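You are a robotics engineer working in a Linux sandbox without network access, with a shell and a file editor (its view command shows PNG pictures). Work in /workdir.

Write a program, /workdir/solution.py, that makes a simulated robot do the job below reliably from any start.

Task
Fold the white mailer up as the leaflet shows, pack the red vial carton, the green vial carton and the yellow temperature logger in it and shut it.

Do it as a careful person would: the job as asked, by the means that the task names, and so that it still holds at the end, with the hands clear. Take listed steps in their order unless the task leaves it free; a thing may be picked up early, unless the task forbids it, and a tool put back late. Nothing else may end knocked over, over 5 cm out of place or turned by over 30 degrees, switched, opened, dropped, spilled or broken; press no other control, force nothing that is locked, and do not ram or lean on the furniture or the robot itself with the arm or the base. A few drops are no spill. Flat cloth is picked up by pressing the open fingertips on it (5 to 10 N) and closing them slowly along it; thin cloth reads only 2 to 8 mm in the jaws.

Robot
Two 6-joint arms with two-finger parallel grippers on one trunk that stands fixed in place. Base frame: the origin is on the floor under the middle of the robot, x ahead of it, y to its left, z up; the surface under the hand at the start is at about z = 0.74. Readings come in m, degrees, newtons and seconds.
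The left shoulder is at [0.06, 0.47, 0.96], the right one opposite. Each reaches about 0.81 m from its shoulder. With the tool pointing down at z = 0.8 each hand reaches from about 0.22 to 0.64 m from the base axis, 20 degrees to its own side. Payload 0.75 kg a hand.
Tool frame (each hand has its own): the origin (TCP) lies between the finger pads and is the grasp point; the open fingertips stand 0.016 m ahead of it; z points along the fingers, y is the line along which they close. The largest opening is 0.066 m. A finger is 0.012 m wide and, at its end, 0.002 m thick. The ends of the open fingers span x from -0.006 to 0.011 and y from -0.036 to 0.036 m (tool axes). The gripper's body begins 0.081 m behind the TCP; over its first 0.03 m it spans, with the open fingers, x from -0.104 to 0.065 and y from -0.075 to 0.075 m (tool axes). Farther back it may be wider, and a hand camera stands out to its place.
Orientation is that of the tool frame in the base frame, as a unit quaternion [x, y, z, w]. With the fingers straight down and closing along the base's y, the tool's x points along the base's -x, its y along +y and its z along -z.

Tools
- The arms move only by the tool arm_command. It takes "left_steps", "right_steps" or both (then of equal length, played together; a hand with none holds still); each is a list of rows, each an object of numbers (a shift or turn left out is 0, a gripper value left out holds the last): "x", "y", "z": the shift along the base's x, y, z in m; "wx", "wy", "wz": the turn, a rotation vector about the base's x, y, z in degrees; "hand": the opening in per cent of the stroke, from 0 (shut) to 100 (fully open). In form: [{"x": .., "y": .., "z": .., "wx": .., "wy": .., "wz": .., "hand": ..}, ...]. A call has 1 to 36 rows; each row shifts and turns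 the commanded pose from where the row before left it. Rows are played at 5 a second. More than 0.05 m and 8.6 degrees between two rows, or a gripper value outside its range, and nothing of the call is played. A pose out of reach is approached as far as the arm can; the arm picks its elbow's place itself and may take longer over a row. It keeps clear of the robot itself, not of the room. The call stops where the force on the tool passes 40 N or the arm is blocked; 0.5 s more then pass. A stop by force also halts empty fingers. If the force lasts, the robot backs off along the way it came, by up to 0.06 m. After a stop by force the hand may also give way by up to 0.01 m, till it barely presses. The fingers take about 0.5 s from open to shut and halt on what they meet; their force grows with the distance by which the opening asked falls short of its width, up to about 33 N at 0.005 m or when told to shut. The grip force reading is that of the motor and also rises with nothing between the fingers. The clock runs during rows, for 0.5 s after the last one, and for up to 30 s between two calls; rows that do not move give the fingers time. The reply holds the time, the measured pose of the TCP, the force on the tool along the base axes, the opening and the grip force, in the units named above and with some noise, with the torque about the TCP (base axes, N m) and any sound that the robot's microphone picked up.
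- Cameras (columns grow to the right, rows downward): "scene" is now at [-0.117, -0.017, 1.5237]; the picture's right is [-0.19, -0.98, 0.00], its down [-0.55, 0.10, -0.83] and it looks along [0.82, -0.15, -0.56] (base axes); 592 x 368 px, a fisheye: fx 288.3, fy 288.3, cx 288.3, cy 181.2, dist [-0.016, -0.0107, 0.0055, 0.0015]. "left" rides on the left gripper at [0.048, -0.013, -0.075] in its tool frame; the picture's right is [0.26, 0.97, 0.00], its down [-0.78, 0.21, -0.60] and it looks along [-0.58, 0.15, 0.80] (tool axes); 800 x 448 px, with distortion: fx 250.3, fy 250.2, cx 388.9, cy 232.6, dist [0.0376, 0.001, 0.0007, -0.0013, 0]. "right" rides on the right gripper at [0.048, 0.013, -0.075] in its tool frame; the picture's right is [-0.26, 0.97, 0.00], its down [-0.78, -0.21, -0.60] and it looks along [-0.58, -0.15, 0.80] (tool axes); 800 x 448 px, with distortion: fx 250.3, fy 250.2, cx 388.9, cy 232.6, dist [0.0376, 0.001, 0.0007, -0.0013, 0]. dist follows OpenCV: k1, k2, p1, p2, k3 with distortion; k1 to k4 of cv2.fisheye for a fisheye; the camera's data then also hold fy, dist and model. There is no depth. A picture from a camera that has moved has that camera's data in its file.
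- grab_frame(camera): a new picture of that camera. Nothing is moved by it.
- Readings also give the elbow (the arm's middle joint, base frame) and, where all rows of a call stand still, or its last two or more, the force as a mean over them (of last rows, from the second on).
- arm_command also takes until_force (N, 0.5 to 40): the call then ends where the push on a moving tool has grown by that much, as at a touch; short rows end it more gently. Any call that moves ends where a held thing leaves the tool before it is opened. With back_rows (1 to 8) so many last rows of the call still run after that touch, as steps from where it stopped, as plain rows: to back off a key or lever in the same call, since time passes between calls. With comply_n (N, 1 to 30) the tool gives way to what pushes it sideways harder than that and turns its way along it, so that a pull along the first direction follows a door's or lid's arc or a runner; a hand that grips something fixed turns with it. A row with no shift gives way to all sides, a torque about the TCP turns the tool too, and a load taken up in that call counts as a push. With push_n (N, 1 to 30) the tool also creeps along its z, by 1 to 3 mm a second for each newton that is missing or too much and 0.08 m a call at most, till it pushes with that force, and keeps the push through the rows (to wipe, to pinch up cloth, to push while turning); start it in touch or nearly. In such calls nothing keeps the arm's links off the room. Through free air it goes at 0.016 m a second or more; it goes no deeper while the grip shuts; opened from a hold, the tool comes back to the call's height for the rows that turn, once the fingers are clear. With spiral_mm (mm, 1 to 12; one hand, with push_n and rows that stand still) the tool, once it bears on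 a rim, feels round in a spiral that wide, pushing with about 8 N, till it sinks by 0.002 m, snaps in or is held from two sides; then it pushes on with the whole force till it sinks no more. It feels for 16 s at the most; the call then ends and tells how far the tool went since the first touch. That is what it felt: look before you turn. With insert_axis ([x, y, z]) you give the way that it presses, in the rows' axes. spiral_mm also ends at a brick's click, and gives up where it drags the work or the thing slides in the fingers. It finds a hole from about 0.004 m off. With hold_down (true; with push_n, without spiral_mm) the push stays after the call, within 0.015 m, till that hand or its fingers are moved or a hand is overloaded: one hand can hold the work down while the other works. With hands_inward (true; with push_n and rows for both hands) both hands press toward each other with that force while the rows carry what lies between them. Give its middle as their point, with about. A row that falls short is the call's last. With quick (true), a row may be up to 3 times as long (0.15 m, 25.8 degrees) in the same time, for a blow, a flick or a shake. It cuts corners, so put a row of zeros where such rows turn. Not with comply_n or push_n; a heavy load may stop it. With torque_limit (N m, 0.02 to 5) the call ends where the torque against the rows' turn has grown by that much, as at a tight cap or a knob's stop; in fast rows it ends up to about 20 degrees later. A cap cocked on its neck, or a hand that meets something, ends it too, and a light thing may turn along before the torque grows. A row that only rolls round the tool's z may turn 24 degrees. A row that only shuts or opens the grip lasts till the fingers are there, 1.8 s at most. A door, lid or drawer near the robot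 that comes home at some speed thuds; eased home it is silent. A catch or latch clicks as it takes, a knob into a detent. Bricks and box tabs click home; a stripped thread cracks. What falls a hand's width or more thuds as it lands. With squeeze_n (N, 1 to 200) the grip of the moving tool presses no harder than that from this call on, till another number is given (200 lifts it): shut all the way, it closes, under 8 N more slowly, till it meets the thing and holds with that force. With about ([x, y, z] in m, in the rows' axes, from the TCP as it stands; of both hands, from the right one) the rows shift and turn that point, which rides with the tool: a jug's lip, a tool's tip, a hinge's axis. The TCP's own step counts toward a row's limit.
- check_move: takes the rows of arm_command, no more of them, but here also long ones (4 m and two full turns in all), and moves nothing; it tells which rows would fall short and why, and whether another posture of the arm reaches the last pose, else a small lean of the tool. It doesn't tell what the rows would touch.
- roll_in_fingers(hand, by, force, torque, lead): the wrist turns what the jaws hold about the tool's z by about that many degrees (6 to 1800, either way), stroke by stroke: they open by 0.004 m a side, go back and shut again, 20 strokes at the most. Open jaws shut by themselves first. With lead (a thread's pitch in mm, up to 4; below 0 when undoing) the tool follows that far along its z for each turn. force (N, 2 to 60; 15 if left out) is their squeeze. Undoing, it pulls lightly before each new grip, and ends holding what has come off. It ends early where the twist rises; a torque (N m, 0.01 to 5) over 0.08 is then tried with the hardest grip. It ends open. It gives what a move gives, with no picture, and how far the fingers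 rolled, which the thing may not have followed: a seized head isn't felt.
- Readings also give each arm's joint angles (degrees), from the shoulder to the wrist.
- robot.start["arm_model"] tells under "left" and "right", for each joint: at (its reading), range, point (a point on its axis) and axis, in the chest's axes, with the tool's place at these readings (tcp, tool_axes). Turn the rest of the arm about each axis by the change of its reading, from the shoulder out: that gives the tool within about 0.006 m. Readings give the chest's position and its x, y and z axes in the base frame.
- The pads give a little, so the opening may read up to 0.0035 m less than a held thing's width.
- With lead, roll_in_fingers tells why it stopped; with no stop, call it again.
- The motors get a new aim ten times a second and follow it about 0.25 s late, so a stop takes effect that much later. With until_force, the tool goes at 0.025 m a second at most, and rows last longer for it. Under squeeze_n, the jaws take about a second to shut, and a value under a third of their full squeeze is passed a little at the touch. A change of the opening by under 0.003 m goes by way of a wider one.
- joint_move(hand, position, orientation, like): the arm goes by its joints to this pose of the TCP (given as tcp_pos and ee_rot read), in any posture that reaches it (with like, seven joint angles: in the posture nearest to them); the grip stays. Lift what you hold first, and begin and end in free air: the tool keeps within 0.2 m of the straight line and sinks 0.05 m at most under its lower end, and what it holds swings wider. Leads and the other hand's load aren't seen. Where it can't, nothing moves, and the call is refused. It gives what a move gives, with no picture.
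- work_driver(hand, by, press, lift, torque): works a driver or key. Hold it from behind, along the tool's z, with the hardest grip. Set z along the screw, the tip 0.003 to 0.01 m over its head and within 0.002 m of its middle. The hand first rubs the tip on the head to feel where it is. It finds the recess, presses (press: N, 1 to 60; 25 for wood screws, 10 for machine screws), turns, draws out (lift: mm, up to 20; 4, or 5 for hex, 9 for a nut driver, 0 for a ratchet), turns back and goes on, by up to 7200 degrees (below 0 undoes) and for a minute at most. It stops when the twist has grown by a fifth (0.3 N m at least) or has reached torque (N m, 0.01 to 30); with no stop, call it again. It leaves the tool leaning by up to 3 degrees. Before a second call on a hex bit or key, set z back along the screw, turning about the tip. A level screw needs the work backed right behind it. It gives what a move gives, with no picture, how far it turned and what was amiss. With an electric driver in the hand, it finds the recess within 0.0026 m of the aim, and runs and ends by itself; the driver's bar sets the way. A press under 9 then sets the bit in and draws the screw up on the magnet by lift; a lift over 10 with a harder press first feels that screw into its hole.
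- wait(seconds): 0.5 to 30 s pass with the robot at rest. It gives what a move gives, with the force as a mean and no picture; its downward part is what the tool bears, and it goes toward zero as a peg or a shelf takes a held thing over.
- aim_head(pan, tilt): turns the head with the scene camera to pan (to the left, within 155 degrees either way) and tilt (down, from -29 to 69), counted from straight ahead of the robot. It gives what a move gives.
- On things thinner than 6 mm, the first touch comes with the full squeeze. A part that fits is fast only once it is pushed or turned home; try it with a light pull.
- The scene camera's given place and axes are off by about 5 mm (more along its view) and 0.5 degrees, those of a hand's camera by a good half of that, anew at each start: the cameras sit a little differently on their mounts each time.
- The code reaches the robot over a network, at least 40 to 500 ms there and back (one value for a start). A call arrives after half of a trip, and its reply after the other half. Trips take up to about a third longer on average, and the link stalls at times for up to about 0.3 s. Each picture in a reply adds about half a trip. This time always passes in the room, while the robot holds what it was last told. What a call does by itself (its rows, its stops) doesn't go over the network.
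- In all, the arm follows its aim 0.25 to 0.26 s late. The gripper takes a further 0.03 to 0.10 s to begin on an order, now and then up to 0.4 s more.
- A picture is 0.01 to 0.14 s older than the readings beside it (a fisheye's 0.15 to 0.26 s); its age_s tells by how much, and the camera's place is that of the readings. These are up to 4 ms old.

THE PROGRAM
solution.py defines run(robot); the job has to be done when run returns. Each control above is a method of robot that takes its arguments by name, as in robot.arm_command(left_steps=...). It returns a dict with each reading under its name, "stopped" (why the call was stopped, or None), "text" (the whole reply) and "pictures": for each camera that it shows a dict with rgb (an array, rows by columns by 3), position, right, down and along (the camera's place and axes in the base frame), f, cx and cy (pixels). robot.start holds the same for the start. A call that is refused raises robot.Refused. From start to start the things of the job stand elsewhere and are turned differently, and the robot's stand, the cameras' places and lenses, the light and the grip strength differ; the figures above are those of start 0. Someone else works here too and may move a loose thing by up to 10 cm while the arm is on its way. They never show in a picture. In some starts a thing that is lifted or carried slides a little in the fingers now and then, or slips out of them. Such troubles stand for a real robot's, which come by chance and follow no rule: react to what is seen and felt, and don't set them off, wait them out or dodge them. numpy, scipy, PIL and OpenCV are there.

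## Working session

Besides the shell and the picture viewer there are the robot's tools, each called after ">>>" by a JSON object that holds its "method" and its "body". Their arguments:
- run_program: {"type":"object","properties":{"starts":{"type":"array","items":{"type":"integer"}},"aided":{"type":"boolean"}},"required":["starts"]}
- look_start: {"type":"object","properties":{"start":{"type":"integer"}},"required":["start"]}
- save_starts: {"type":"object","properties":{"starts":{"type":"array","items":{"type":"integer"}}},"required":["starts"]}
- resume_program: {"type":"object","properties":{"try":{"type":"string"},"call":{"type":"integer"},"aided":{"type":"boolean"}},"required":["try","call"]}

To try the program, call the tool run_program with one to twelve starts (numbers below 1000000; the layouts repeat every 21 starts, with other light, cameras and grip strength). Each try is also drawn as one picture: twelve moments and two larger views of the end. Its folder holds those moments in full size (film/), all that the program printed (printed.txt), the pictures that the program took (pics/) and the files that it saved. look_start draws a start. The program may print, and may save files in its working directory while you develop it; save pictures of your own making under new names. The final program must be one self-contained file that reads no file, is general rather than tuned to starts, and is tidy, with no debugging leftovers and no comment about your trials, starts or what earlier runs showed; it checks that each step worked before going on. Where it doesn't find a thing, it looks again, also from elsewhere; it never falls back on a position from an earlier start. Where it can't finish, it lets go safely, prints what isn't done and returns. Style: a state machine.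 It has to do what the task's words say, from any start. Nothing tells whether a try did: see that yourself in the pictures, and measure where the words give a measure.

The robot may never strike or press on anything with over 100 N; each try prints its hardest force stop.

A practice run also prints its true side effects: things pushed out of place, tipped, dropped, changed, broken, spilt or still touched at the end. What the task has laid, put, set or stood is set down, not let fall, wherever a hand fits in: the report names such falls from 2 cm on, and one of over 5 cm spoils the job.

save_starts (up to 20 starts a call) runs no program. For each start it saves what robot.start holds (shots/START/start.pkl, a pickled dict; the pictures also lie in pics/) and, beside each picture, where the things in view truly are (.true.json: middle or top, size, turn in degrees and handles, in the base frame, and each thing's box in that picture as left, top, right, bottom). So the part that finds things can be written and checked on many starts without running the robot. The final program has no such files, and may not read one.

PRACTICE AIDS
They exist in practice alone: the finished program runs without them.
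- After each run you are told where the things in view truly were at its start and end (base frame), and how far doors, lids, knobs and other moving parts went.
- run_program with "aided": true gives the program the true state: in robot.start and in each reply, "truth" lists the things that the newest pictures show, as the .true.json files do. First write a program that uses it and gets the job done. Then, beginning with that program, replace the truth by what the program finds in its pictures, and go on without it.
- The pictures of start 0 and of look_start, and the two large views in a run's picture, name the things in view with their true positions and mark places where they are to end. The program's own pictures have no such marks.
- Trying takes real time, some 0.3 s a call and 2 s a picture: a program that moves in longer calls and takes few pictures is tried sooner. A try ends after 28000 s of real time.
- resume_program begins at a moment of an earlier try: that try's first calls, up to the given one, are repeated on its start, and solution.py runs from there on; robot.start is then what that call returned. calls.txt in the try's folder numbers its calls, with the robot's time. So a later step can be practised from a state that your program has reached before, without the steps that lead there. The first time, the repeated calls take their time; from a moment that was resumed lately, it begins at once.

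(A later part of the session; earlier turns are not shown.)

View /workdir/v/a.png

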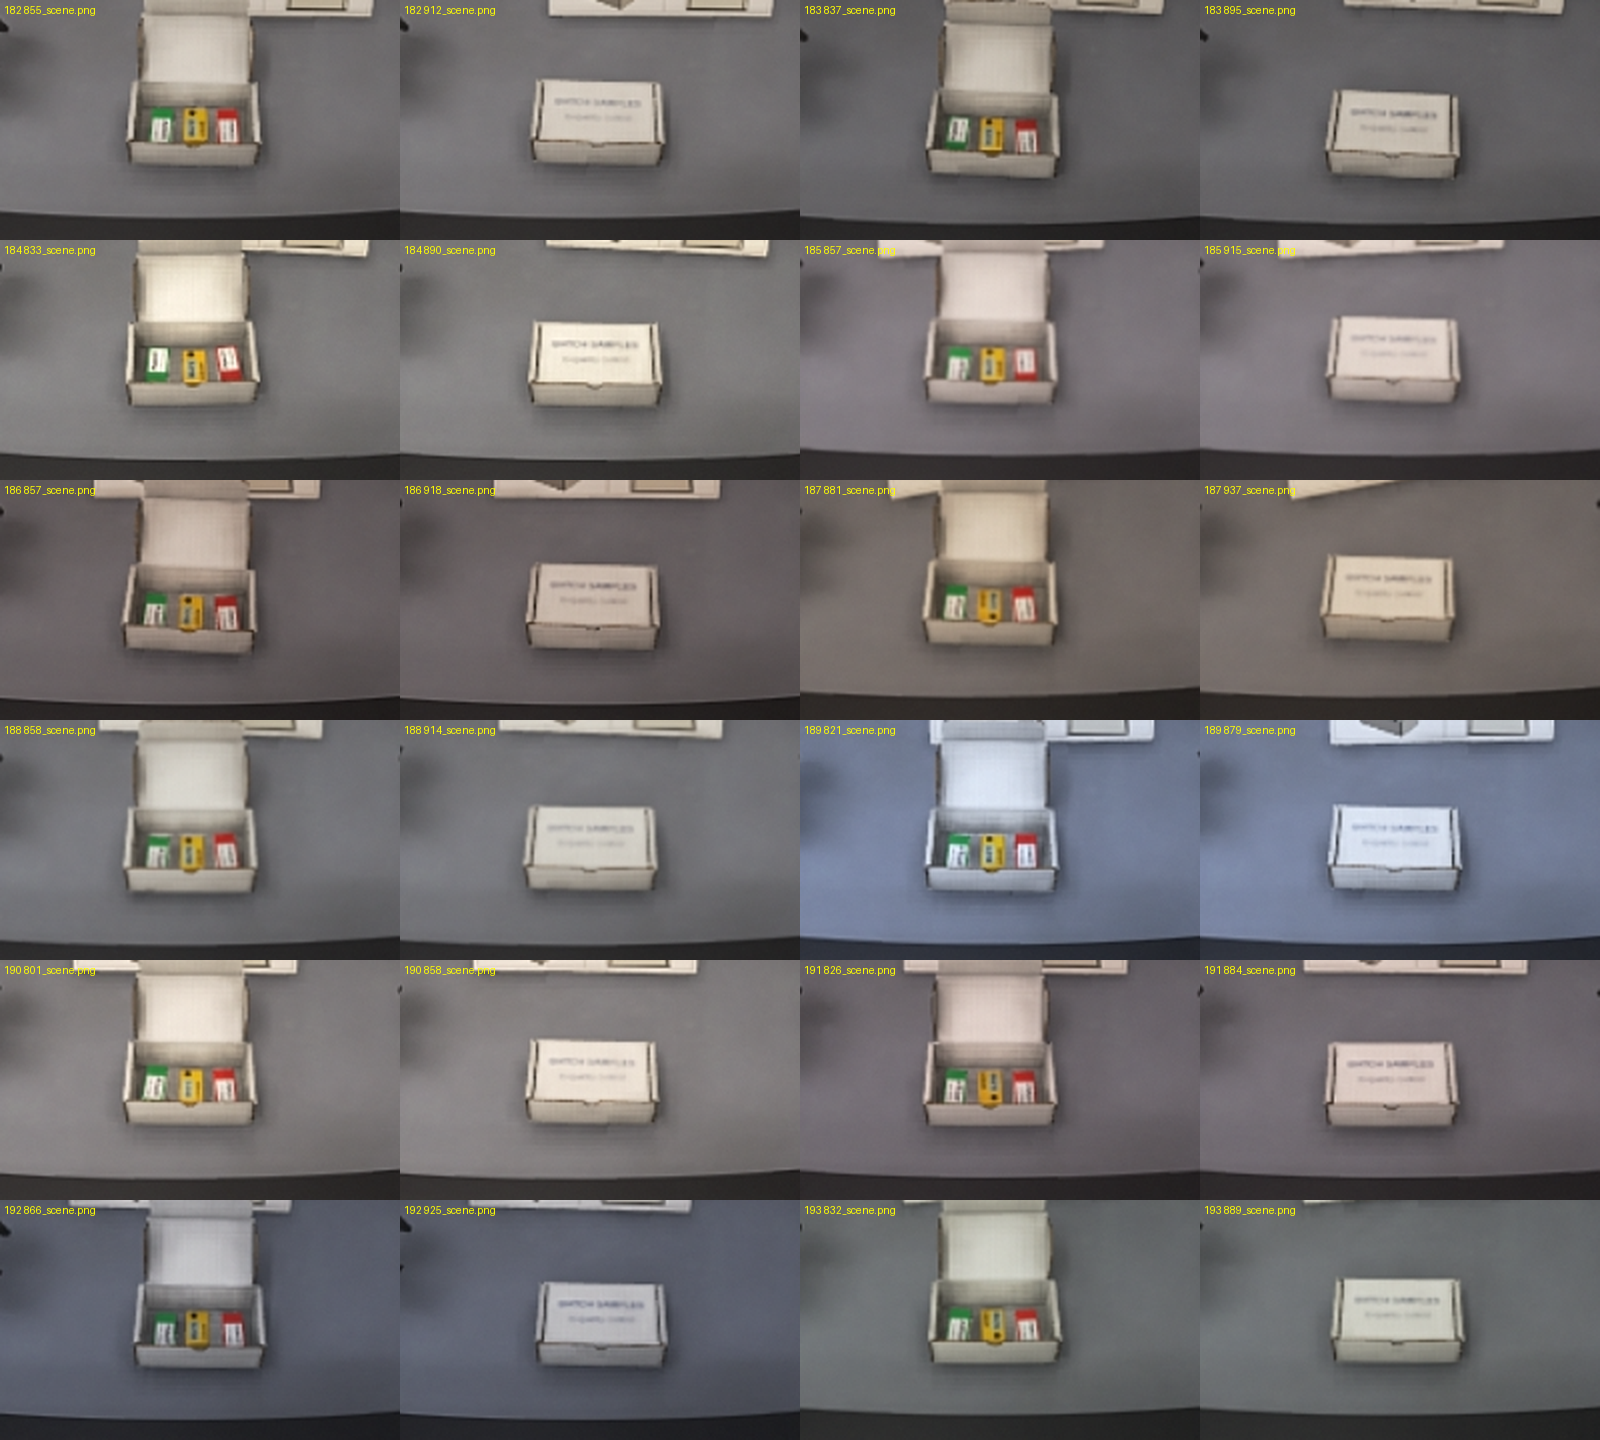

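>>> {"method": "run_program", "body": {"starts": [163,170,194,195,196,197,198,199,200,201,202,203]}}

```text
start 163: the program ran to its end; ended at 1154 s after 920 calls; force stops 0; side effects: none; picture: runs/136_start163/film.png
truly, at the start (base frame, m): white mailer middle [0.321, -0.103, 0.741], turned -108.0 degrees; red vial carton middle [0.245, 0.258, 0.756], turned -95.0 degrees; white mailer inside top [0.325, -0.104, 0.743], turned -108.0 degrees; green vial carton middle [0.493, 0.272, 0.756], turned -64.0 degrees; yellow temperature logger middle [0.253, -0.377, 0.749], turned -103.0 degrees; white mailer left inner wall middle [0.38, 0.082, 0.741], turned to 0.0 degrees (shut 90.0, open 0.0); white mailer back wall middle [0.403, -0.129, 0.741], turned to -0.0 degrees (shut 90.0, open 0.0); white mailer right back ear middle [0.367, -0.237, 0.741], turned to 0.0 degrees (shut 90.0, open 0.0); white mailer left wall top middle [0.37, 0.05, 0.741], turned to 0.0 degrees (shut 90.0, open 0.0); white mailer lid middle [0.483, -0.154, 0.741], turned to -0.0 degrees (shut 90.0, open 0.0); white mailer right lid wing middle [0.451, -0.255, 0.741], turned to 0.0 degrees (shut 90.0, open 0.0); white mailer right outer wall middle [0.283, -0.222, 0.741], turned to -0.0 degrees (shut 90.0, open 0.0); white mailer left outer wall middle [0.359, 0.016, 0.741], turned to -0.0 degrees (shut 90.0, open 0.0); white mailer right wall top middle [0.273, -0.255, 0.741], turned to 0.0 degrees (shut 90.0, open 0.0); white mailer left front ear middle [0.276, 0.031, 0.741], turned to -0.0 degrees (shut 90.0, open 0.0); white mailer left back ear middle [0.436, -0.02, 0.741], turned to 0.0 degrees (shut 90.0, open 0.0)
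truly, at the end (base frame, m): white mailer left wall top middle [0.368, 0.077, 0.804], turned to 93.2 degrees (shut 90.0, open 0.0); white mailer left outer wall middle [0.369, 0.08, 0.773], turned to 89.6 degrees (shut 90.0, open 0.0); white mailer right wall top middle [0.362, -0.103, 0.805], turned to 81.4 degrees (shut 90.0, open 0.0); white mailer left lid wing middle [0.371, 0.069, 0.779], turned to 89.7 degrees (shut 90.0, open 0.0); white mailer left inner wall middle [0.368, 0.073, 0.773], turned to 86.1 degrees (shut 90.0, open 0.0); white mailer right outer wall middle [0.362, -0.106, 0.773], turned to 89.6 degrees (shut 90.0, open 0.0); white mailer right inner wall middle [0.362, -0.099, 0.775], turned to 97.9 degrees (shut 90.0, open 0.0); white mailer lid middle [0.367, -0.013, 0.802], turned to 93.1 degrees (shut 90.0, open 0.0); white mailer front wall middle [0.311, -0.011, 0.773], turned to 89.5 degrees (shut 90.0, open 0.0); white mailer back wall middle [0.419, -0.015, 0.773], turned to 89.4 degrees (shut 90.0, open 0.0); leaflet middle [0.733, -0.141, 0.873], turned -93.0 degrees
truly, parts that move: white mailer left inner wall turns from 90 (shut) to 0 (open) degrees: 0 at the start, -0.1 to 110.7 on the way, 86.1 at the end; white mailer back wall turns from 90 (shut) to 0 (open) degrees: -0 at the start, -0.1 to 162.8 on the way, 89.4 at the end; white mailer right back ear turns from 90 (shut) to 0 (open) degrees: 0 at the start, -77.5 to 172 on the way, 89.5 at the end; white mailer left wall top turns from 90 (shut) to 0 (open) degrees: 0 at the start, 0 to 98.1 on the way, 93.2 at the end; white mailer lid turns from 90 (shut) to 0 (open) degrees: -0 at the start, -90.4 to 93.1 on the way, 93.1 at the end; white mailer right lid wing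 turns from 90 (shut) to 0 (open) degrees: 0 at the start, -6 to 172 on the way, 89.4 at the end; white mailer right outer wall turns from 90 (shut) to 0 (open) degrees: -0 at the start, -2.6 to 90.4 on the way, 89.6 at the end; white mailer left outer wall turns from 90 (shut) to 0 (open) degrees: -0 at the start, -0.1 to 90.4 on the way, 89.6 at the end
red carton: the red vial carton is not held properly

start 170: the program ran to its end; ended at 1383 s after 873 calls; force stops 0; side effects: none; picture: runs/136_start170/film.png
truly, at the start (base frame, m): white mailer middle [0.325, -0.025, 0.741], turned -123.0 degrees; red vial carton middle [0.332, 0.299, 0.756], turned -112.0 degrees; white mailer inside top [0.328, -0.027, 0.743], turned -123.0 degrees; green vial carton middle [0.528, 0.233, 0.756], turned -91.0 degrees; yellow temperature logger middle [0.394, -0.39, 0.749], turned -57.0 degrees; white mailer left inner wall middle [0.43, 0.138, 0.741], turned to 0.0 degrees (shut 90.0, open 0.0); white mailer left front ear middle [0.316, 0.116, 0.741], turned to -0.0 degrees (shut 90.0, open 0.0); white mailer left wall top middle [0.412, 0.109, 0.741], turned to 0.0 degrees (shut 90.0, open 0.0); white mailer left outer wall middle [0.393, 0.08, 0.741], turned to -0.0 degrees (shut 90.0, open 0.0); white mailer right back ear middle [0.334, -0.166, 0.741], turned to 0.0 degrees (shut 90.0, open 0.0); white mailer back wall middle [0.397, -0.072, 0.741], turned to -0.0 degrees (shut 90.0, open 0.0); white mailer right outer wall middle [0.257, -0.13, 0.741], turned to -0.0 degrees (shut 90.0, open 0.0); white mailer right wall top middle [0.238, -0.159, 0.741], turned to 0.0 degrees (shut 90.0, open 0.0); white mailer right lid wing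 middle [0.41, -0.206, 0.741], turned to 0.0 degrees (shut 90.0, open 0.0); white mailer lid middle [0.467, -0.117, 0.741], turned to -0.0 degrees (shut 90.0, open 0.0); white mailer right inner wall middle [0.219, -0.188, 0.741], turned to 0.0 degrees (shut 90.0, open 0.0)
truly, at the end (base frame, m): white mailer left wall top middle [0.363, 0.085, 0.804], turned to 93.6 degrees (shut 90.0, open 0.0); white mailer left outer wall middle [0.363, 0.088, 0.773], turned to 89.6 degrees (shut 90.0, open 0.0); white mailer right wall top middle [0.363, -0.096, 0.805], turned to 86.3 degrees (shut 90.0, open 0.0); white mailer left lid wing middle [0.366, 0.076, 0.779], turned to 91.0 degrees (shut 90.0, open 0.0); white mailer left inner wall middle [0.363, 0.081, 0.773], turned to 85.8 degrees (shut 90.0, open 0.0); white mailer right outer wall middle [0.363, -0.099, 0.773], turned to 89.6 degrees (shut 90.0, open 0.0); white mailer right inner wall middle [0.363, -0.092, 0.774], turned to 93.1 degrees (shut 90.0, open 0.0); white mailer right lid wing middle [0.365, -0.086, 0.779], turned to 92.6 degrees (shut 90.0, open 0.0); white mailer lid middle [0.365, -0.005, 0.802], turned to 92.5 degrees (shut 90.0, open 0.0); white mailer front wall middle [0.309, -0.005, 0.773], turned to 89.9 degrees (shut 90.0, open 0.0); white mailer back wall middle [0.417, -0.006, 0.773], turned to 90.0 degrees (shut 90.0, open 0.0)
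truly, parts that move: white mailer left inner wall turns from 90 (shut) to 0 (open) degrees: 0 at the start, -0.1 to 109.5 on the way, 85.8 at the end; white mailer left front ear turns from 90 (shut) to 0 (open) degrees: -0 at the start, -78.3 to 172 on the way, 89.5 at the end; white mailer left wall top turns from 90 (shut) to 0 (open) degrees: 0 at the start, -0.1 to 97.9 on the way, 93.6 at the end; white mailer left outer wall turns from 90 (shut) to 0 (open) degrees: -0 at the start, -0 to 90.4 on the way, 89.6 at the end; white mailer right back ear turns from 90 (shut) to 0 (open) degrees: 0 at the start, -74.9 to 172 on the way, 89.5 at the end; white mailer back wall turns from 90 (shut) to 0 (open) degrees: -0 at the start, -0 to 162.1 on the way, 90 at the end; white mailer right outer wall turns from 90 (shut) to 0 (open) degrees: -0 at the start, -3.1 to 90.4 on the way, 89.6 at the end; white mailer right wall top turns from 90 (shut) to 0 (open) degrees: 0 at the start, -0.4 to 98.7 on the way, 86.3 at the end
back wall: the red vial carton is not held properly

start 194: the program ran to its end; ended at 1131 s after 807 calls; force stops 0; side effects: none; picture: runs/136_start194/film.png
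truly, at the start (base frame, m): white mailer middle [0.332, -0.025, 0.741], turned -112.0 degrees; red vial carton middle [0.313, 0.259, 0.756], turned -118.0 degrees; white mailer inside top [0.336, -0.027, 0.743], turned -112.0 degrees; green vial carton middle [0.524, 0.234, 0.756], turned -89.0 degrees; yellow temperature logger middle [0.484, -0.469, 0.749], turned -127.0 degrees; white mailer right outer wall middle [0.286, -0.142, 0.741], turned to -0.0 degrees (shut 90.0, open 0.0); white mailer right back ear middle [0.369, -0.162, 0.741], turned to 0.0 degrees (shut 90.0, open 0.0); white mailer right wall top middle [0.273, -0.174, 0.741], turned to 0.0 degrees (shut 90.0, open 0.0); white mailer right inner wall middle [0.261, -0.206, 0.741], turned to 0.0 degrees (shut 90.0, open 0.0); white mailer right front ear middle [0.212, -0.1, 0.741], turned to -0.0 degrees (shut 90.0, open 0.0); white mailer left front ear middle [0.296, 0.111, 0.741], turned to -0.0 degrees (shut 90.0, open 0.0); white mailer back wall middle [0.412, -0.057, 0.741], turned to -0.0 degrees (shut 90.0, open 0.0); white mailer right lid wing middle [0.451, -0.186, 0.741], turned to 0.0 degrees (shut 90.0, open 0.0); white mailer left wall top middle [0.391, 0.123, 0.741], turned to 0.0 degrees (shut 90.0, open 0.0); white mailer left inner wall middle [0.404, 0.155, 0.741], turned to 0.0 degrees (shut 90.0, open 0.0); white mailer left outer wall middle [0.379, 0.091, 0.741], turned to -0.0 degrees (shut 90.0, open 0.0)
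truly, at the end (base frame, m): white mailer left wall top middle [0.365, 0.072, 0.804], turned to 93.7 degrees (shut 90.0, open 0.0); white mailer right wall top middle [0.359, -0.108, 0.805], turned to 81.0 degrees (shut 90.0, open 0.0); white mailer left outer wall middle [0.365, 0.075, 0.773], turned to 89.6 degrees (shut 90.0, open 0.0); white mailer left lid wing middle [0.368, 0.063, 0.779], turned to 90.5 degrees (shut 90.0, open 0.0); white mailer left inner wall middle [0.365, 0.068, 0.773], turned to 85.6 degrees (shut 90.0, open 0.0); white mailer right outer wall middle [0.359, -0.112, 0.773], turned to 89.6 degrees (shut 90.0, open 0.0); white mailer right inner wall middle [0.359, -0.105, 0.775], turned to 98.3 degrees (shut 90.0, open 0.0); white mailer lid middle [0.364, -0.018, 0.802], turned to 93.1 degrees (shut 90.0, open 0.0); white mailer front wall middle [0.308, -0.017, 0.773], turned to 90.0 degrees (shut 90.0, open 0.0); white mailer back wall middle [0.416, -0.02, 0.773], turned to 89.4 degrees (shut 90.0, open 0.0); leaflet middle [0.75, -0.194, 0.873], turned -89.0 degrees; spare grid tray middle [0.598, 0.63, 0.914], turned -90.0 degrees
truly, parts that move: white mailer right outer wall turns from 90 (shut) to 0 (open) degrees: -0 at the start, -2.3 to 90.4 on the way, 89.6 at the end; white mailer right back ear turns from 90 (shut) to 0 (open) degrees: 0 at the start, -77.7 to 172 on the way, 89.5 at the end; white mailer right wall top turns from 90 (shut) to 0 (open) degrees: 0 at the start, -0.2 to 98.8 on the way, 81 at the end; white mailer right inner wall turns from 90 (shut) to 0 (open) degrees: 0 at the start, 0 to 111.4 on the way, 98.3 at the end; white mailer right front ear turns from 90 (shut) to 0 (open) degrees: -0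 at the start, -78.1 to 172 on the way, 89.5 at the end; white mailer left front ear turns from 90 (shut) to 0 (open) degrees: -0 at the start, -78.1 to 172 on the way, 89.5 at the end; white mailer back wall turns from 90 (shut) to 0 (open) degrees: -0 at the start, -0 to 162.9 on the way, 89.4 at the end; white mailer right lid wing turns from 90 (shut) to 0 (open) degrees: 0 at the start, -3.7 to 172 on the way, 90 at the end

start 195: the program ran to its end; ended at 1080 s after 854 calls; force stops 0; side effects: none; picture: runs/136_start195/film.png
truly, at the start (base frame, m): white mailer middle [0.28, -0.041, 0.741], turned -117.0 degrees; red vial carton middle [0.276, 0.232, 0.756], turned -112.0 degrees; white mailer inside top [0.284, -0.043, 0.743], turned -117.0 degrees; green vial carton middle [0.493, 0.25, 0.756], turned -73.0 degrees; yellow temperature logger middle [0.226, -0.434, 0.749], turned -82.0 degrees; white mailer right lid wing middle [0.384, -0.211, 0.741], turned to 0.0 degrees (shut 90.0, open 0.0); white mailer right back ear middle [0.304, -0.18, 0.741], turned to 0.0 degrees (shut 90.0, open 0.0); white mailer lid middle [0.431, -0.117, 0.741], turned to -0.0 degrees (shut 90.0, open 0.0); white mailer back wall middle [0.357, -0.08, 0.741], turned to -0.0 degrees (shut 90.0, open 0.0); white mailer tuck flap middle [0.503, -0.153, 0.741], turned to -0.0 degrees (shut 90.0, open 0.0); white mailer right outer wall middle [0.224, -0.153, 0.741], turned to -0.0 degrees (shut 90.0, open 0.0); white mailer left front ear middle [0.256, 0.098, 0.741], turned to -0.0 degrees (shut 90.0, open 0.0); white mailer right inner wall middle [0.193, -0.214, 0.741], turned to 0.0 degrees (shut 90.0, open 0.0); white mailer left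 outer wall middle [0.336, 0.071, 0.741], turned to -0.0 degrees (shut 90.0, open 0.0); white mailer left wall top middle [0.352, 0.102, 0.741], turned to 0.0 degrees (shut 90.0, open 0.0); white mailer left lid wing middle [0.479, -0.023, 0.741], turned to 0.0 degrees (shut 90.0, open 0.0)
truly, at the end (base frame, m): white mailer left wall top middle [0.366, 0.076, 0.805], turned to 90.0 degrees (shut 90.0, open 0.0); white mailer right wall top middle [0.363, -0.104, 0.805], turned to 84.1 degrees (shut 90.0, open 0.0); white mailer left outer wall middle [0.366, 0.08, 0.773], turned to 89.6 degrees (shut 90.0, open 0.0); white mailer left lid wing middle [0.367, 0.068, 0.779], turned to 89.7 degrees (shut 90.0, open 0.0); white mailer left inner wall middle [0.366, 0.072, 0.774], turned to 89.3 degrees (shut 90.0, open 0.0); white mailer right outer wall middle [0.363, -0.107, 0.773], turned to 89.6 degrees (shut 90.0, open 0.0); white mailer right inner wall middle [0.363, -0.1, 0.774], turned to 95.3 degrees (shut 90.0, open 0.0); white mailer lid middle [0.365, -0.014, 0.802], turned to 91.3 degrees (shut 90.0, open 0.0); white mailer front wall middle [0.31, -0.013, 0.773], turned to 89.1 degrees (shut 90.0, open 0.0); white mailer back wall middle [0.418, -0.015, 0.773], turned to 91.2 degrees (shut 90.0, open 0.0)
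truly, parts that move: white mailer right lid wing turns from 90 (shut) to 0 (open) degrees: 0 at the start, -4.9 to 172 on the way, 89.4 at the end; white mailer right back ear turns from 90 (shut) to 0 (open) degrees: 0 at the start, -76.5 to 172 on the way, 89.5 at the end; white mailer lid turns from 90 (shut) to 0 (open) degrees: -0 at the start, -93.7 to 91.3 on the way, 91.3 at the end; white mailer back wall turns from 90 (shut) to 0 (open) degrees: -0 at the start, -0 to 162.4 on the way, 91.2 at the end; white mailer tuck flap turns from 90 (shut) to 0 (open) degrees: -0 at the start, -1.3 to 122.4 on the way, 88.3 at the end; white mailer right outer wall turns from 90 (shut) to 0 (open) degrees: -0 at the start, -2.7 to 90.3 on the way, 89.6 at the end; white mailer left front ear turns from 90 (shut) to 0 (open) degrees: -0 at the start, -78 to 172 on the way, 89.5 at the end; white mailer right inner wall turns from 90 (shut) to 0 (open) degrees: 0 at the start, 0 to 109.6 on the way, 95.3 at the end

start 196: the program ran to its end; ended at 1197 s after 901 calls; force stops 0; side effects: none; picture: runs/136_start196/film.png
truly, at the start (base frame, m): white mailer middle [0.334, -0.002, 0.741], turned -116.0 degrees; red vial carton middle [0.332, 0.228, 0.756], turned -109.0 degrees; white mailer inside top [0.338, -0.004, 0.743], turned -116.0 degrees; green vial carton middle [0.523, 0.23, 0.756], turned -52.0 degrees; yellow temperature logger middle [0.251, -0.326, 0.749], turned -82.0 degrees; white mailer right back ear middle [0.36, -0.141, 0.741], turned to 0.0 degrees (shut 90.0, open 0.0); white mailer right lid wing middle [0.441, -0.171, 0.741], turned to 0.0 degrees (shut 90.0, open 0.0); white mailer back wall middle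 [0.411, -0.04, 0.741], turned to -0.0 degrees (shut 90.0, open 0.0); white mailer lid middle [0.487, -0.076, 0.741], turned to -0.0 degrees (shut 90.0, open 0.0); white mailer right outer wall middle [0.279, -0.114, 0.741], turned to -0.0 degrees (shut 90.0, open 0.0); white mailer right wall top middle [0.264, -0.146, 0.741], turned to 0.0 degrees (shut 90.0, open 0.0); white mailer right inner wall middle [0.249, -0.176, 0.741], turned to 0.0 degrees (shut 90.0, open 0.0); white mailer tuck flap middle [0.559, -0.112, 0.741], turned to -0.0 degrees (shut 90.0, open 0.0); white mailer left front ear middle [0.309, 0.137, 0.741], turned to -0.0 degrees (shut 90.0, open 0.0); white mailer left outer wall middle [0.389, 0.11, 0.741], turned to -0.0 degrees (shut 90.0, open 0.0); white mailer left lid wing middle [0.533, 0.018, 0.741], turned to 0.0 degrees (shut 90.0, open 0.0)
truly, at the end (base frame, m): white mailer left wall top middle [0.366, 0.079, 0.804], turned to 93.0 degrees (shut 90.0, open 0.0); white mailer left outer wall middle [0.366, 0.082, 0.773], turned to 89.6 degrees (shut 90.0, open 0.0); white mailer right wall top middle [0.361, -0.101, 0.805], turned to 82.1 degrees (shut 90.0, open 0.0); white mailer left lid wing middle [0.37, 0.071, 0.779], turned to 90.3 degrees (shut 90.0, open 0.0); white mailer left inner wall middle [0.366, 0.075, 0.773], turned to 86.4 degrees (shut 90.0, open 0.0); white mailer right outer wall middle [0.361, -0.105, 0.773], turned to 89.6 degrees (shut 90.0, open 0.0); white mailer right inner wall middle [0.361, -0.098, 0.774], turned to 97.1 degrees (shut 90.0, open 0.0); white mailer lid middle [0.367, -0.011, 0.802], turned to 93.8 degrees (shut 90.0, open 0.0); white mailer front wall middle [0.31, -0.01, 0.773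], turned to 91.1 degrees (shut 90.0, open 0.0); white mailer tuck flap middle [0.314, -0.01, 0.772], turned to 85.6 degrees (shut 90.0, open 0.0); white mailer back wall middle [0.418, -0.013, 0.773], turned to 88.7 degrees (shut 90.0, open 0.0); leaflet middle [0.748, -0.15, 0.873], turned -96.0 degrees
truly, parts that move: white mailer right back ear turns from 90 (shut) to 0 (open) degrees: 0 at the start, -76.2 to 172 on the way, 89.5 at the end; white mailer right lid wing turns from 90 (shut) to 0 (open) degrees: 0 at the start, -0.3 to 172 on the way, 90.1 at the end; white mailer back wall turns from 90 (shut) to 0 (open) degrees: -0 at the start, -0 to 162.2 on the way, 88.7 at the end; white mailer lid turns from 90 (shut) to 0 (open) degrees: -0 at the start, -96.3 to 93.8 on the way, 93.8 at the end; white mailer right outer wall turns from 90 (shut) to 0 (open) degrees: -0 at the start, -1.4 to 90.4 on the way, 89.6 at the end; white mailer right wall top turns from 90 (shut) to 0 (open) degrees: 0 at the start, -0.1 to 98.1 on the way, 82.1 at the end; white mailer right inner wall turns from 90 (shut) to 0 (open) degrees: 0 at the start, 0 to 109.2 on the way, 97.1 at the end; white mailer tuck flap turns from 90 (shut) to 0 (open) degrees: -0 at the start, -1.3 to 123.7 on the way, 85.6 at the end
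back wall: the yellow temperature logger is not held properly
logger: stopped in row 10 (right hand): the held thing left the tool

start 197: the program ran to its end; ended at 1369 s after 870 calls; force stops 0; side effects: none; picture: runs/136_start197/film.png
truly, at the start (base frame, m): white mailer middle [0.324, 0.034, 0.741], turned -76.0 degrees; red vial carton middle [0.407, 0.284, 0.756], turned -74.0 degrees; white mailer inside top [0.328, 0.035, 0.743], turned -76.0 degrees; green vial carton middle [0.471, 0.29, 0.756], turned -72.0 degrees; yellow temperature logger middle [0.463, -0.311, 0.749], turned -69.0 degrees; white mailer right wall top middle [0.363, -0.121, 0.741], turned to 0.0 degrees (shut 90.0, open 0.0); white mailer right outer wall middle [0.354, -0.087, 0.741], turned to -0.0 degrees (shut 90.0, open 0.0); white mailer right inner wall middle [0.371, -0.154, 0.741], turned to 0.0 degrees (shut 90.0, open 0.0); white mailer left back ear middle [0.378, 0.165, 0.741], turned to 0.0 degrees (shut 90.0, open 0.0); white mailer right front ear middle [0.27, -0.097, 0.741], turned to -0.0 degrees (shut 90.0, open 0.0); white mailer left outer wall middle [0.293, 0.155, 0.741], turned to -0.0 degrees (shut 90.0, open 0.0); white mailer left wall top middle [0.285, 0.189, 0.741], turned to 0.0 degrees (shut 90.0, open 0.0); white mailer right back ear middle [0.433, -0.056, 0.741], turned to 0.0 degrees (shut 90.0, open 0.0); white mailer left lid wing middle [0.463, 0.177, 0.741], turned to 0.0 degrees (shut 90.0, open 0.0); white mailer left inner wall middle [0.277, 0.222, 0.741], turned to 0.0 degrees (shut 90.0, open 0.0); white mailer back wall middle [0.407, 0.055, 0.741], turned to -0.0 degrees (shut 90.0, open 0.0)
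truly, at the end (base frame, m): white mailer left wall top middle [0.371, 0.076, 0.804], turned to 93.3 degrees (shut 90.0, open 0.0); white mailer right wall top middle [0.357, -0.104, 0.805], turned to 81.3 degrees (shut 90.0, open 0.0); white mailer left outer wall middle [0.372, 0.079, 0.773], turned to 89.6 degrees (shut 90.0, open 0.0); white mailer left lid wing middle [0.374, 0.067, 0.779], turned to 91.1 degrees (shut 90.0, open 0.0); white mailer left inner wall middle [0.371, 0.072, 0.773], turned to 86.0 degrees (shut 90.0, open 0.0); white mailer right outer wall middle [0.357, -0.107, 0.773], turned to 89.6 degrees (shut 90.0, open 0.0); white mailer right inner wall middle [0.358, -0.1, 0.775], turned to 98.0 degrees (shut 90.0, open 0.0); white mailer lid middle [0.366, -0.014, 0.802], turned to 93.0 degrees (shut 90.0, open 0.0); white mailer front wall middle [0.31, -0.01, 0.773], turned to 89.6 degrees (shut 90.0, open 0.0); white mailer back wall middle [0.418, -0.018, 0.773], turned to 89.5 degrees (shut 90.0, open 0.0)
truly, parts that move: white mailer right wall top turns from 90 (shut) to 0 (open) degrees: 0 at the start, -0.1 to 98.1 on the way, 81.3 at the end; white mailer right outer wall turns from 90 (shut) to 0 (open) degrees: -0 at the start, -1.3 to 90.3 on the way, 89.6 at the end; white mailer right inner wall turns from 90 (shut) to 0 (open) degrees: 0 at the start, 0 to 110.1 on the way, 98 at the end; white mailer left back ear turns from 90 (shut) to 0 (open) degrees: 0 at the start, -76.5 to 172 on the way, 89.5 at the end; white mailer right front ear turns from 90 (shut) to 0 (open) degrees: -0 at the start, -78.1 to 172 on the way, 89.5 at the end; white mailer left outer wall turns from 90 (shut) to 0 (open) degrees: -0 at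 the start, -0.1 to 90.4 on the way, 89.6 at the end; white mailer left wall top turns from 90 (shut) to 0 (open) degrees: 0 at the start, -0.1 to 98 on the way, 93.3 at the end; white mailer right back ear turns from 90 (shut) to 0 (open) degrees: 0 at the start, -76.5 to 172 on the way, 89.5 at the end

start 198: the program ran to its end; ended at 185 s after 58 calls; force stops 0; side effects: none; picture: runs/136_start198/film.png
truly, at the start (base frame, m): white mailer middle [0.328, -0.036, 0.741], turned -112.0 degrees; red vial carton middle [0.37, 0.25, 0.756], turned -116.0 degrees; white mailer inside top [0.332, -0.037, 0.743], turned -112.0 degrees; green vial carton middle [0.484, 0.282, 0.756], turned -93.0 degrees; yellow temperature logger middle [0.452, -0.354, 0.749], turned -72.0 degrees; white mailer right outer wall middle [0.281, -0.151, 0.741], turned to -0.0 degrees (shut 90.0, open 0.0); white mailer right back ear middle [0.363, -0.173, 0.741], turned to 0.0 degrees (shut 90.0, open 0.0); white mailer right wall top middle [0.267, -0.184, 0.741], turned to 0.0 degrees (shut 90.0, open 0.0); white mailer right inner wall middle [0.254, -0.215, 0.741], turned to 0.0 degrees (shut 90.0, open 0.0); white mailer right front ear middle [0.207, -0.109, 0.741], turned to -0.0 degrees (shut 90.0, open 0.0); white mailer left front ear middle [0.294, 0.101, 0.741], turned to -0.0 degrees (shut 90.0, open 0.0); white mailer back wall middle [0.408, -0.069, 0.741], turned to -0.0 degrees (shut 90.0, open 0.0); white mailer right lid wing middle [0.445, -0.198, 0.741], turned to 0.0 degrees (shut 90.0, open 0.0); white mailer left outer wall middle [0.376, 0.08, 0.741], turned to -0.0 degrees (shut 90.0, open 0.0); white mailer front wall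 middle [0.25, -0.003, 0.741], turned to 0.0 degrees (shut 90.0, open 0.0); white mailer left wall top middle [0.389, 0.112, 0.741], turned to 0.0 degrees (shut 90.0, open 0.0)
truly, at the end (base frame, m): white mailer middle [0.328, -0.036, 0.741], turned -112.0 degrees; red vial carton middle [0.37, 0.25, 0.756], turned -116.0 degrees; white mailer inside top [0.332, -0.037, 0.743], turned -112.0 degrees; green vial carton middle [0.484, 0.282, 0.756], turned -93.0 degrees; yellow temperature logger middle [0.452, -0.354, 0.749], turned -72.0 degrees; white mailer left inner wall middle [0.402, 0.144, 0.741], turned to 0.0 degrees (shut 90.0, open 0.0); white mailer right inner wall middle [0.254, -0.215, 0.741], turned to 0.0 degrees (shut 90.0, open 0.0); white mailer left wall top middle [0.389, 0.112, 0.741], turned to 0.0 degrees (shut 90.0, open 0.0); white mailer left front ear middle [0.294, 0.101, 0.741], turned to -0.0 degrees (shut 90.0, open 0.0); white mailer right wall top middle [0.267, -0.184, 0.741], turned to 0.0 degrees (shut 90.0, open 0.0); white mailer right back ear middle [0.363, -0.173, 0.741], turned to 0.0 degrees (shut 90.0, open 0.0); white mailer right lid wing middle [0.445, -0.198, 0.741], turned to 0.0 degrees (shut 90.0, open 0.0); white mailer left outer wall middle [0.376, 0.08, 0.741], turned to -0.0 degrees (shut 90.0, open 0.0); white mailer right outer wall middle [0.281, -0.151, 0.741], turned to -0.0 degrees (shut 90.0, open 0.0); white mailer left back ear middle [0.449, 0.037, 0.741], turned to 0.0 degrees (shut 90.0, open 0.0); white mailer right front ear middle [0.207, -0.109, 0.741], turned to -0.0 degrees (shut 90.0, open 0.0)
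truly, parts that move: white mailer right outer wall turns from 90 (shut) to 0 (open) degrees: -0 at the start, -0 to -0 on the way, -0 at the end; white mailer right back ear turns from 90 (shut) to 0 (open) degrees: 0 at the start, 0 to 0 on the way, 0 at the end; white mailer right wall top turns from 90 (shut) to 0 (open) degrees: 0 at the start, 0 to 0 on the way, 0 at the end; white mailer right inner wall turns from 90 (shut) to 0 (open) degrees: 0 at the start, 0 to 0 on the way, 0 at the end; white mailer right front ear turns from 90 (shut) to 0 (open) degrees: -0 at the start, -0 to -0 on the way, -0 at the end; white mailer left front ear turns from 90 (shut) to 0 (open) degrees: -0 at the start, -0 to -0 on the way, -0 at the end; white mailer back wall turns from 90 (shut) to 0 (open) degrees: -0 at the start, -0 to -0 on the way, -0 at the end; white mailer right lid wing turns from 90 (shut) to 0 (open) degrees: 0 at the start, 0 to 0 on the way, 0 at the end
back wall: the mailer is not where and how it should be
recover: the mailer is not where and how it should be
recover: the mailer is not where and how it should be
recover: the mailer is not where and how it should be
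recover: the mailer is not where and how it should be
not done: back wall, lid back, front wall, left ears, right ears, right side, left side, set sides, right wing, left wing, red carton, green carton, logger, shut

start 199: the program ran to its end; ended at 1074 s after 840 calls; force stops 0; side effects: none; picture: runs/136_start199/film.png
truly, at the start (base frame, m): white mailer middle [0.295, -0.059, 0.741], turned -104.0 degrees; red vial carton middle [0.304, 0.249, 0.756], turned -121.0 degrees; white mailer inside top [0.299, -0.06, 0.743], turned -104.0 degrees; green vial carton middle [0.417, 0.26, 0.756], turned -78.0 degrees; yellow temperature logger middle [0.429, -0.432, 0.749], turned -84.0 degrees; white mailer left inner wall middle [0.343, 0.129, 0.741], turned to 0.0 degrees (shut 90.0, open 0.0); white mailer left wall top middle [0.334, 0.096, 0.741], turned to 0.0 degrees (shut 90.0, open 0.0); white mailer left outer wall middle [0.326, 0.062, 0.741], turned to -0.0 degrees (shut 90.0, open 0.0); white mailer left front ear middle [0.241, 0.072, 0.741], turned to -0.0 degrees (shut 90.0, open 0.0); white mailer left back ear middle [0.404, 0.031, 0.741], turned to 0.0 degrees (shut 90.0, open 0.0); white mailer right back ear middle [0.348, -0.19, 0.741], turned to 0.0 degrees (shut 90.0, open 0.0); white mailer right lid wing middle [0.433, -0.203, 0.741], turned to 0.0 degrees (shut 90.0, open 0.0); white mailer right outer wall middle [0.264, -0.18, 0.741], turned to -0.0 degrees (shut 90.0, open 0.0); white mailer right wall top middle [0.255, -0.214, 0.741], turned to 0.0 degrees (shut 90.0, open 0.0); white mailer back wall middle [0.378, -0.08, 0.741], turned to -0.0 degrees (shut 90.0, open 0.0); white mailer right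 inner wall middle [0.247, -0.247, 0.741], turned to 0.0 degrees (shut 90.0, open 0.0)
truly, at the end (base frame, m): white mailer left wall top middle [0.358, 0.073, 0.804], turned to 93.3 degrees (shut 90.0, open 0.0); white mailer right wall top middle [0.353, -0.108, 0.805], turned to 84.0 degrees (shut 90.0, open 0.0); white mailer left outer wall middle [0.359, 0.076, 0.773], turned to 89.6 degrees (shut 90.0, open 0.0); white mailer left lid wing middle [0.361, 0.064, 0.779], turned to 89.8 degrees (shut 90.0, open 0.0); white mailer left inner wall middle [0.358, 0.069, 0.773], turned to 86.1 degrees (shut 90.0, open 0.0); white mailer right outer wall middle [0.353, -0.111, 0.773], turned to 89.6 degrees (shut 90.0, open 0.0); white mailer right inner wall middle [0.353, -0.104, 0.774], turned to 95.3 degrees (shut 90.0, open 0.0); white mailer right lid wing middle [0.356, -0.1, 0.779], turned to 89.5 degrees (shut 90.0, open 0.0); white mailer lid middle [0.357, -0.018, 0.802], turned to 92.8 degrees (shut 90.0, open 0.0); white mailer front wall middle [0.302, -0.016, 0.773], turned to 90.6 degrees (shut 90.0, open 0.0); white mailer back wall middle [0.41, -0.019, 0.773], turned to 89.7 degrees (shut 90.0, open 0.0); leaflet middle [0.709, -0.12, 0.873], turned -88.0 degrees
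truly, parts that move: white mailer left inner wall turns from 90 (shut) to 0 (open) degrees: 0 at the start, 0 to 108.4 on the way, 86.1 at the end; white mailer left wall top turns from 90 (shut) to 0 (open) degrees: 0 at the start, 0 to 97.9 on the way, 93.3 at the end; white mailer left outer wall turns from 90 (shut) to 0 (open) degrees: -0 at the start, -0.1 to 90.3 on the way, 89.6 at the end; white mailer left front ear turns from 90 (shut) to 0 (open) degrees: -0 at the start, -78.2 to 172 on the way, 89.5 at the end; white mailer left back ear turns from 90 (shut) to 0 (open) degrees: 0 at the start, -74.8 to 172 on the way, 89.5 at the end; white mailer right back ear turns from 90 (shut) to 0 (open) degrees: 0 at the start, -74.8 to 172 on the way, 89.5 at the end; white mailer right lid wing turns from 90 (shut) to 0 (open) degrees: 0 at the start, -6.1 to 172 on the way, 89.5 at the end; white mailer right outer wall turns from 90 (shut) to 0 (open) degrees: -0 at the start, -3.5 to 90.4 on the way, 89.6 at the end

start 200: the program ran to its end; ended at 1225 s after 974 calls; force stops 1, the hardest at 40 N; side effects: none; picture: runs/136_start200/film.png
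truly, at the start (base frame, m): white mailer middle [0.29, -0.01, 0.741], turned -104.0 degrees; red vial carton middle [0.209, 0.269, 0.756], turned -80.0 degrees; white mailer inside top [0.294, -0.011, 0.743], turned -104.0 degrees; green vial carton middle [0.331, 0.273, 0.756], turned -120.0 degrees; yellow temperature logger middle [0.456, -0.373, 0.749], turned -79.0 degrees; white mailer left wall top middle [0.328, 0.145, 0.741], turned to 0.0 degrees (shut 90.0, open 0.0); white mailer left outer wall middle [0.319, 0.111, 0.741], turned to -0.0 degrees (shut 90.0, open 0.0); white mailer left inner wall middle [0.336, 0.179, 0.741], turned to 0.0 degrees (shut 90.0, open 0.0); white mailer left back ear middle [0.398, 0.081, 0.741], turned to 0.0 degrees (shut 90.0, open 0.0); white mailer left front ear middle [0.235, 0.12, 0.741], turned to -0.0 degrees (shut 90.0, open 0.0); white mailer back wall middle [0.373, -0.03, 0.741], turned to -0.0 degrees (shut 90.0, open 0.0); white mailer left lid wing middle [0.479, 0.052, 0.741], turned to 0.0 degrees (shut 90.0, open 0.0); white mailer front wall middle [0.207, 0.01, 0.741], turned to 0.0 degrees (shut 90.0, open 0.0); white mailer right outer wall middle [0.26, -0.131, 0.741], turned to -0.0 degrees (shut 90.0, open 0.0); white mailer lid middle [0.454, -0.05, 0.741], turned to -0.0 degrees (shut 90.0, open 0.0); white mailer right wall top middle [0.252, -0.165, 0.741], turned to 0.0 degrees (shut 90.0, open 0.0)
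truly, at the end (base frame, m): white mailer left wall top middle [0.367, 0.075, 0.804], turned to 91.0 degrees (shut 90.0, open 0.0); white mailer right wall top middle [0.353, -0.105, 0.805], turned to 81.9 degrees (shut 90.0, open 0.0); white mailer left outer wall middle [0.367, 0.078, 0.773], turned to 89.6 degrees (shut 90.0, open 0.0); white mailer left lid wing middle [0.367, 0.067, 0.779], turned to 89.8 degrees (shut 90.0, open 0.0); white mailer left inner wall middle [0.366, 0.071, 0.773], turned to 88.3 degrees (shut 90.0, open 0.0); white mailer right outer wall middle [0.353, -0.108, 0.773], turned to 89.6 degrees (shut 90.0, open 0.0); white mailer right inner wall middle [0.354, -0.101, 0.774], turned to 97.4 degrees (shut 90.0, open 0.0); white mailer lid middle [0.36, -0.015, 0.802], turned to 91.3 degrees (shut 90.0, open 0.0); white mailer front wall middle [0.306, -0.011, 0.773], turned to 89.1 degrees (shut 90.0, open 0.0); white mailer back wall middle [0.413, -0.019, 0.773], turned to 91.2 degrees (shut 90.0, open 0.0)
truly, parts that move: white mailer left wall top turns from 90 (shut) to 0 (open) degrees: 0 at the start, 0 to 97.7 on the way, 91 at the end; white mailer left outer wall turns from 90 (shut) to 0 (open) degrees: -0 at the start, -0.1 to 90.4 on the way, 89.6 at the end; white mailer left inner wall turns from 90 (shut) to 0 (open) degrees: 0 at the start, -0.1 to 110.2 on the way, 88.3 at the end; white mailer left back ear turns from 90 (shut) to 0 (open) degrees: 0 at the start, -70.3 to 172 on the way, 89.5 at the end; white mailer left front ear turns from 90 (shut) to 0 (open) degrees: -0 at the start, -76.7 to 172 on the way, 89.5 at the end; white mailer back wall turns from 90 (shut) to 0 (open) degrees: -0 at the start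, -0.1 to 160.8 on the way, 91.2 at the end; white mailer left lid wing turns from 90 (shut) to 0 (open) degrees: 0 at the start, -13.8 to 172 on the way, 89.8 at the end; white mailer front wall turns from 90 (shut) to 0 (open) degrees: 0 at the start, 0 to 162.8 on the way, 89.1 at the end
right side: stopped in row 7 (left hand): the force on the tool passed its limit at 40 N
right wing: the right hand did not get hold of the tuck flap
right wing: the right hand did not get hold of the tuck flap

start 201: the program ran to its end; ended at 1360 s after 861 calls; force stops 0; side effects: none; picture: runs/136_start201/film.png
truly, at the start (base frame, m): white mailer middle [0.337, -0.13, 0.741], turned -111.0 degrees; red vial carton middle [0.317, 0.309, 0.756], turned -113.0 degrees; white mailer inside top [0.341, -0.131, 0.743], turned -111.0 degrees; green vial carton middle [0.39, 0.252, 0.756], turned -59.0 degrees; yellow temperature logger middle [0.396, -0.426, 0.749], turned -123.0 degrees; white mailer back wall middle [0.417, -0.161, 0.741], turned to -0.0 degrees (shut 90.0, open 0.0); white mailer right back ear middle [0.375, -0.266, 0.741], turned to 0.0 degrees (shut 90.0, open 0.0); white mailer right outer wall middle [0.292, -0.247, 0.741], turned to -0.0 degrees (shut 90.0, open 0.0); white mailer lid middle [0.495, -0.191, 0.741], turned to -0.0 degrees (shut 90.0, open 0.0); white mailer right lid wing middle [0.458, -0.289, 0.741], turned to 0.0 degrees (shut 90.0, open 0.0); white mailer left back ear middle [0.456, -0.054, 0.741], turned to 0.0 degrees (shut 90.0, open 0.0); white mailer right wall top middle [0.28, -0.279, 0.741], turned to 0.0 degrees (shut 90.0, open 0.0); white mailer front wall middle [0.257, -0.099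, 0.741], turned to 0.0 degrees (shut 90.0, open 0.0); white mailer left inner wall middle [0.407, 0.051, 0.741], turned to 0.0 degrees (shut 90.0, open 0.0); white mailer left wall top middle [0.394, 0.019, 0.741], turned to 0.0 degrees (shut 90.0, open 0.0); white mailer left front ear middle [0.299, 0.007, 0.741], turned to -0.0 degrees (shut 90.0, open 0.0)
truly, at the end (base frame, m): white mailer left wall top middle [0.372, 0.07, 0.805], turned to 89.2 degrees (shut 90.0, open 0.0); white mailer right wall top middle [0.362, -0.11, 0.805], turned to 80.5 degrees (shut 90.0, open 0.0); white mailer left outer wall middle [0.372, 0.073, 0.773], turned to 89.6 degrees (shut 90.0, open 0.0); white mailer left inner wall middle [0.371, 0.066, 0.774], turned to 90.1 degrees (shut 90.0, open 0.0); white mailer left lid wing middle [0.373, 0.061, 0.779], turned to 90.9 degrees (shut 90.0, open 0.0); white mailer right outer wall middle [0.362, -0.114, 0.773], turned to 89.6 degrees (shut 90.0, open 0.0); white mailer right inner wall middle [0.362, -0.107, 0.775], turned to 98.7 degrees (shut 90.0, open 0.0); white mailer right lid wing middle [0.365, -0.101, 0.779], turned to 92.0 degrees (shut 90.0, open 0.0); white mailer lid middle [0.368, -0.02, 0.802], turned to 92.4 degrees (shut 90.0, open 0.0); white mailer front wall middle [0.313, -0.017, 0.773], turned to 90.2 degrees (shut 90.0, open 0.0); white mailer back wall middle [0.421, -0.023, 0.773], turned to 90.1 degrees (shut 90.0, open 0.0)
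truly, parts that move: white mailer back wall turns from 90 (shut) to 0 (open) degrees: -0 at the start, -0 to 161.9 on the way, 90.1 at the end; white mailer right back ear turns from 90 (shut) to 0 (open) degrees: 0 at the start, -74.9 to 172 on the way, 89.5 at the end; white mailer right outer wall turns from 90 (shut) to 0 (open) degrees: -0 at the start, -1.9 to 90.3 on the way, 89.6 at the end; white mailer lid turns from 90 (shut) to 0 (open) degrees: -0 at the start, -91.6 to 92.4 on the way, 92.4 at the end; white mailer right lid wing turns from 90 (shut) to 0 (open) degrees: 0 at the start, -1 to 172 on the way, 92 at the end; white mailer left back ear turns from 90 (shut) to 0 (open) degrees: 0 at the start, -74.9 to 172 on the way, 89.5 at the end; white mailer right wall top turns from 90 (shut) to 0 (open) degrees: 0 at the start, -0.2 to 98.1 on the way, 80.5 at the end; white mailer front wall turns from 90 (shut) to 0 (open) degrees: 0 at the start, 0 to 163.3 on the way, 90.2 at the end

start 202: the program ran to its end; ended at 1240 s after 839 calls; force stops 0; side effects: none; picture: runs/136_start202/film.png
truly, at the start (base frame, m): white mailer middle [0.321, -0.063, 0.741], turned -103.0 degrees; red vial carton middle [0.243, 0.276, 0.756], turned -67.0 degrees; white mailer inside top [0.325, -0.064, 0.743], turned -103.0 degrees; green vial carton middle [0.414, 0.269, 0.756], turned -79.0 degrees; yellow temperature logger middle [0.452, -0.422, 0.749], turned -62.0 degrees; white mailer left wall top middle [0.356, 0.093, 0.741], turned to 0.0 degrees (shut 90.0, open 0.0); white mailer left inner wall middle [0.364, 0.127, 0.741], turned to 0.0 degrees (shut 90.0, open 0.0); white mailer left outer wall middle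 [0.349, 0.059, 0.741], turned to -0.0 degrees (shut 90.0, open 0.0); white mailer back wall middle [0.405, -0.082, 0.741], turned to -0.0 degrees (shut 90.0, open 0.0); white mailer right outer wall middle [0.294, -0.185, 0.741], turned to -0.0 degrees (shut 90.0, open 0.0); white mailer right back ear middle [0.379, -0.192, 0.741], turned to 0.0 degrees (shut 90.0, open 0.0); white mailer left front ear middle [0.264, 0.066, 0.741], turned to -0.0 degrees (shut 90.0, open 0.0); white mailer right wall top middle [0.287, -0.219, 0.741], turned to 0.0 degrees (shut 90.0, open 0.0); white mailer front wall middle [0.238, -0.044, 0.741], turned to 0.0 degrees (shut 90.0, open 0.0); white mailer right front ear middle [0.215, -0.156, 0.741], turned to -0.0 degrees (shut 90.0, open 0.0); white mailer left back ear middle [0.428, 0.03, 0.741], turned to 0.0 degrees (shut 90.0, open 0.0)
truly, at the end (base frame, m): white mailer left wall top middle [0.371, 0.073, 0.805], turned to 89.5 degrees (shut 90.0, open 0.0); white mailer right wall top middle [0.365, -0.107, 0.805], turned to 83.5 degrees (shut 90.0, open 0.0); white mailer left outer wall middle [0.372, 0.077, 0.773], turned to 89.6 degrees (shut 90.0, open 0.0); white mailer left inner wall middle [0.371, 0.07, 0.774], turned to 89.9 degrees (shut 90.0, open 0.0); white mailer left lid wing middle [0.373, 0.064, 0.779], turned to 92.6 degrees (shut 90.0, open 0.0); white mailer right outer wall middle [0.365, -0.11, 0.773], turned to 89.6 degrees (shut 90.0, open 0.0); white mailer right inner wall middle [0.365, -0.103, 0.774], turned to 95.9 degrees (shut 90.0, open 0.0); white mailer right lid wing middle [0.367, -0.099, 0.779], turned to 90.3 degrees (shut 90.0, open 0.0); white mailer lid middle [0.369, -0.017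, 0.802], turned to 92.1 degrees (shut 90.0, open 0.0); white mailer front wall middle [0.314, -0.015, 0.773], turned to 89.8 degrees (shut 90.0, open 0.0); white mailer back wall middle [0.422, -0.019, 0.773], turned to 90.5 degrees (shut 90.0, open 0.0)
truly, parts that move: white mailer left wall top turns from 90 (shut) to 0 (open) degrees: 0 at the start, -0.1 to 98.3 on the way, 89.5 at the end; white mailer left inner wall turns from 90 (shut) to 0 (open) degrees: 0 at the start, -0.1 to 107.9 on the way, 89.9 at the end; white mailer left outer wall turns from 90 (shut) to 0 (open) degrees: -0 at the start, -0.1 to 90.4 on the way, 89.6 at the end; white mailer back wall turns from 90 (shut) to 0 (open) degrees: -0 at the start, -0 to 162.6 on the way, 90.5 at the end; white mailer right outer wall turns from 90 (shut) to 0 (open) degrees: -0 at the start, -3.1 to 90.4 on the way, 89.6 at the end; white mailer right back ear turns from 90 (shut) to 0 (open) degrees: 0 at the start, -77 to 172 on the way, 89.5 at the end; white mailer left front ear turns from 90 (shut) to 0 (open) degrees: -0 at the start, -78.4 to 172 on the way, 89.5 at the end; white mailer right wall top turns from 90 (shut) to 0 (open) degrees: 0 at the start, -0.2 to 98.2 on the way, 83.5 at the end

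start 203: the program ran to its end; ended at 1139 s after 805 calls; force stops 0; side effects: none; picture: runs/136_start203/film.png
truly, at the start (base frame, m): white mailer middle [0.231, -0.055, 0.741], turned -93.0 degrees; red vial carton middle [0.315, 0.301, 0.756], turned -111.0 degrees; white mailer inside top [0.235, -0.056, 0.743], turned -93.0 degrees; green vial carton middle [0.424, 0.254, 0.756], turned -67.0 degrees; yellow temperature logger middle [0.279, -0.465, 0.749], turned -76.0 degrees; white mailer left back ear middle [0.321, 0.053, 0.741], turned to 0.0 degrees (shut 90.0, open 0.0); white mailer left wall top middle [0.24, 0.104, 0.741], turned to 0.0 degrees (shut 90.0, open 0.0); white mailer left lid wing middle [0.406, 0.04, 0.741], turned to 0.0 degrees (shut 90.0, open 0.0); white mailer left inner wall middle [0.242, 0.138, 0.741], turned to 0.0 degrees (shut 90.0, open 0.0); white mailer right lid wing middle [0.394, -0.17, 0.741], turned to 0.0 degrees (shut 90.0, open 0.0); white mailer left outer wall middle [0.238, 0.069, 0.741], turned to -0.0 degrees (shut 90.0, open 0.0); white mailer right back ear middle [0.308, -0.174, 0.741], turned to 0.0 degrees (shut 90.0, open 0.0); white mailer lid middle [0.4, -0.065, 0.741], turned to -0.0 degrees (shut 90.0, open 0.0); white mailer back wall middle [0.316, -0.06, 0.741], turned to -0.0 degrees (shut 90.0, open 0.0); white mailer right outer wall middle [0.224, -0.18, 0.741], turned to -0.0 degrees (shut 90.0, open 0.0); white mailer right inner wall middle [0.22, -0.249, 0.741], turned to 0.0 degrees (shut 90.0, open 0.0)
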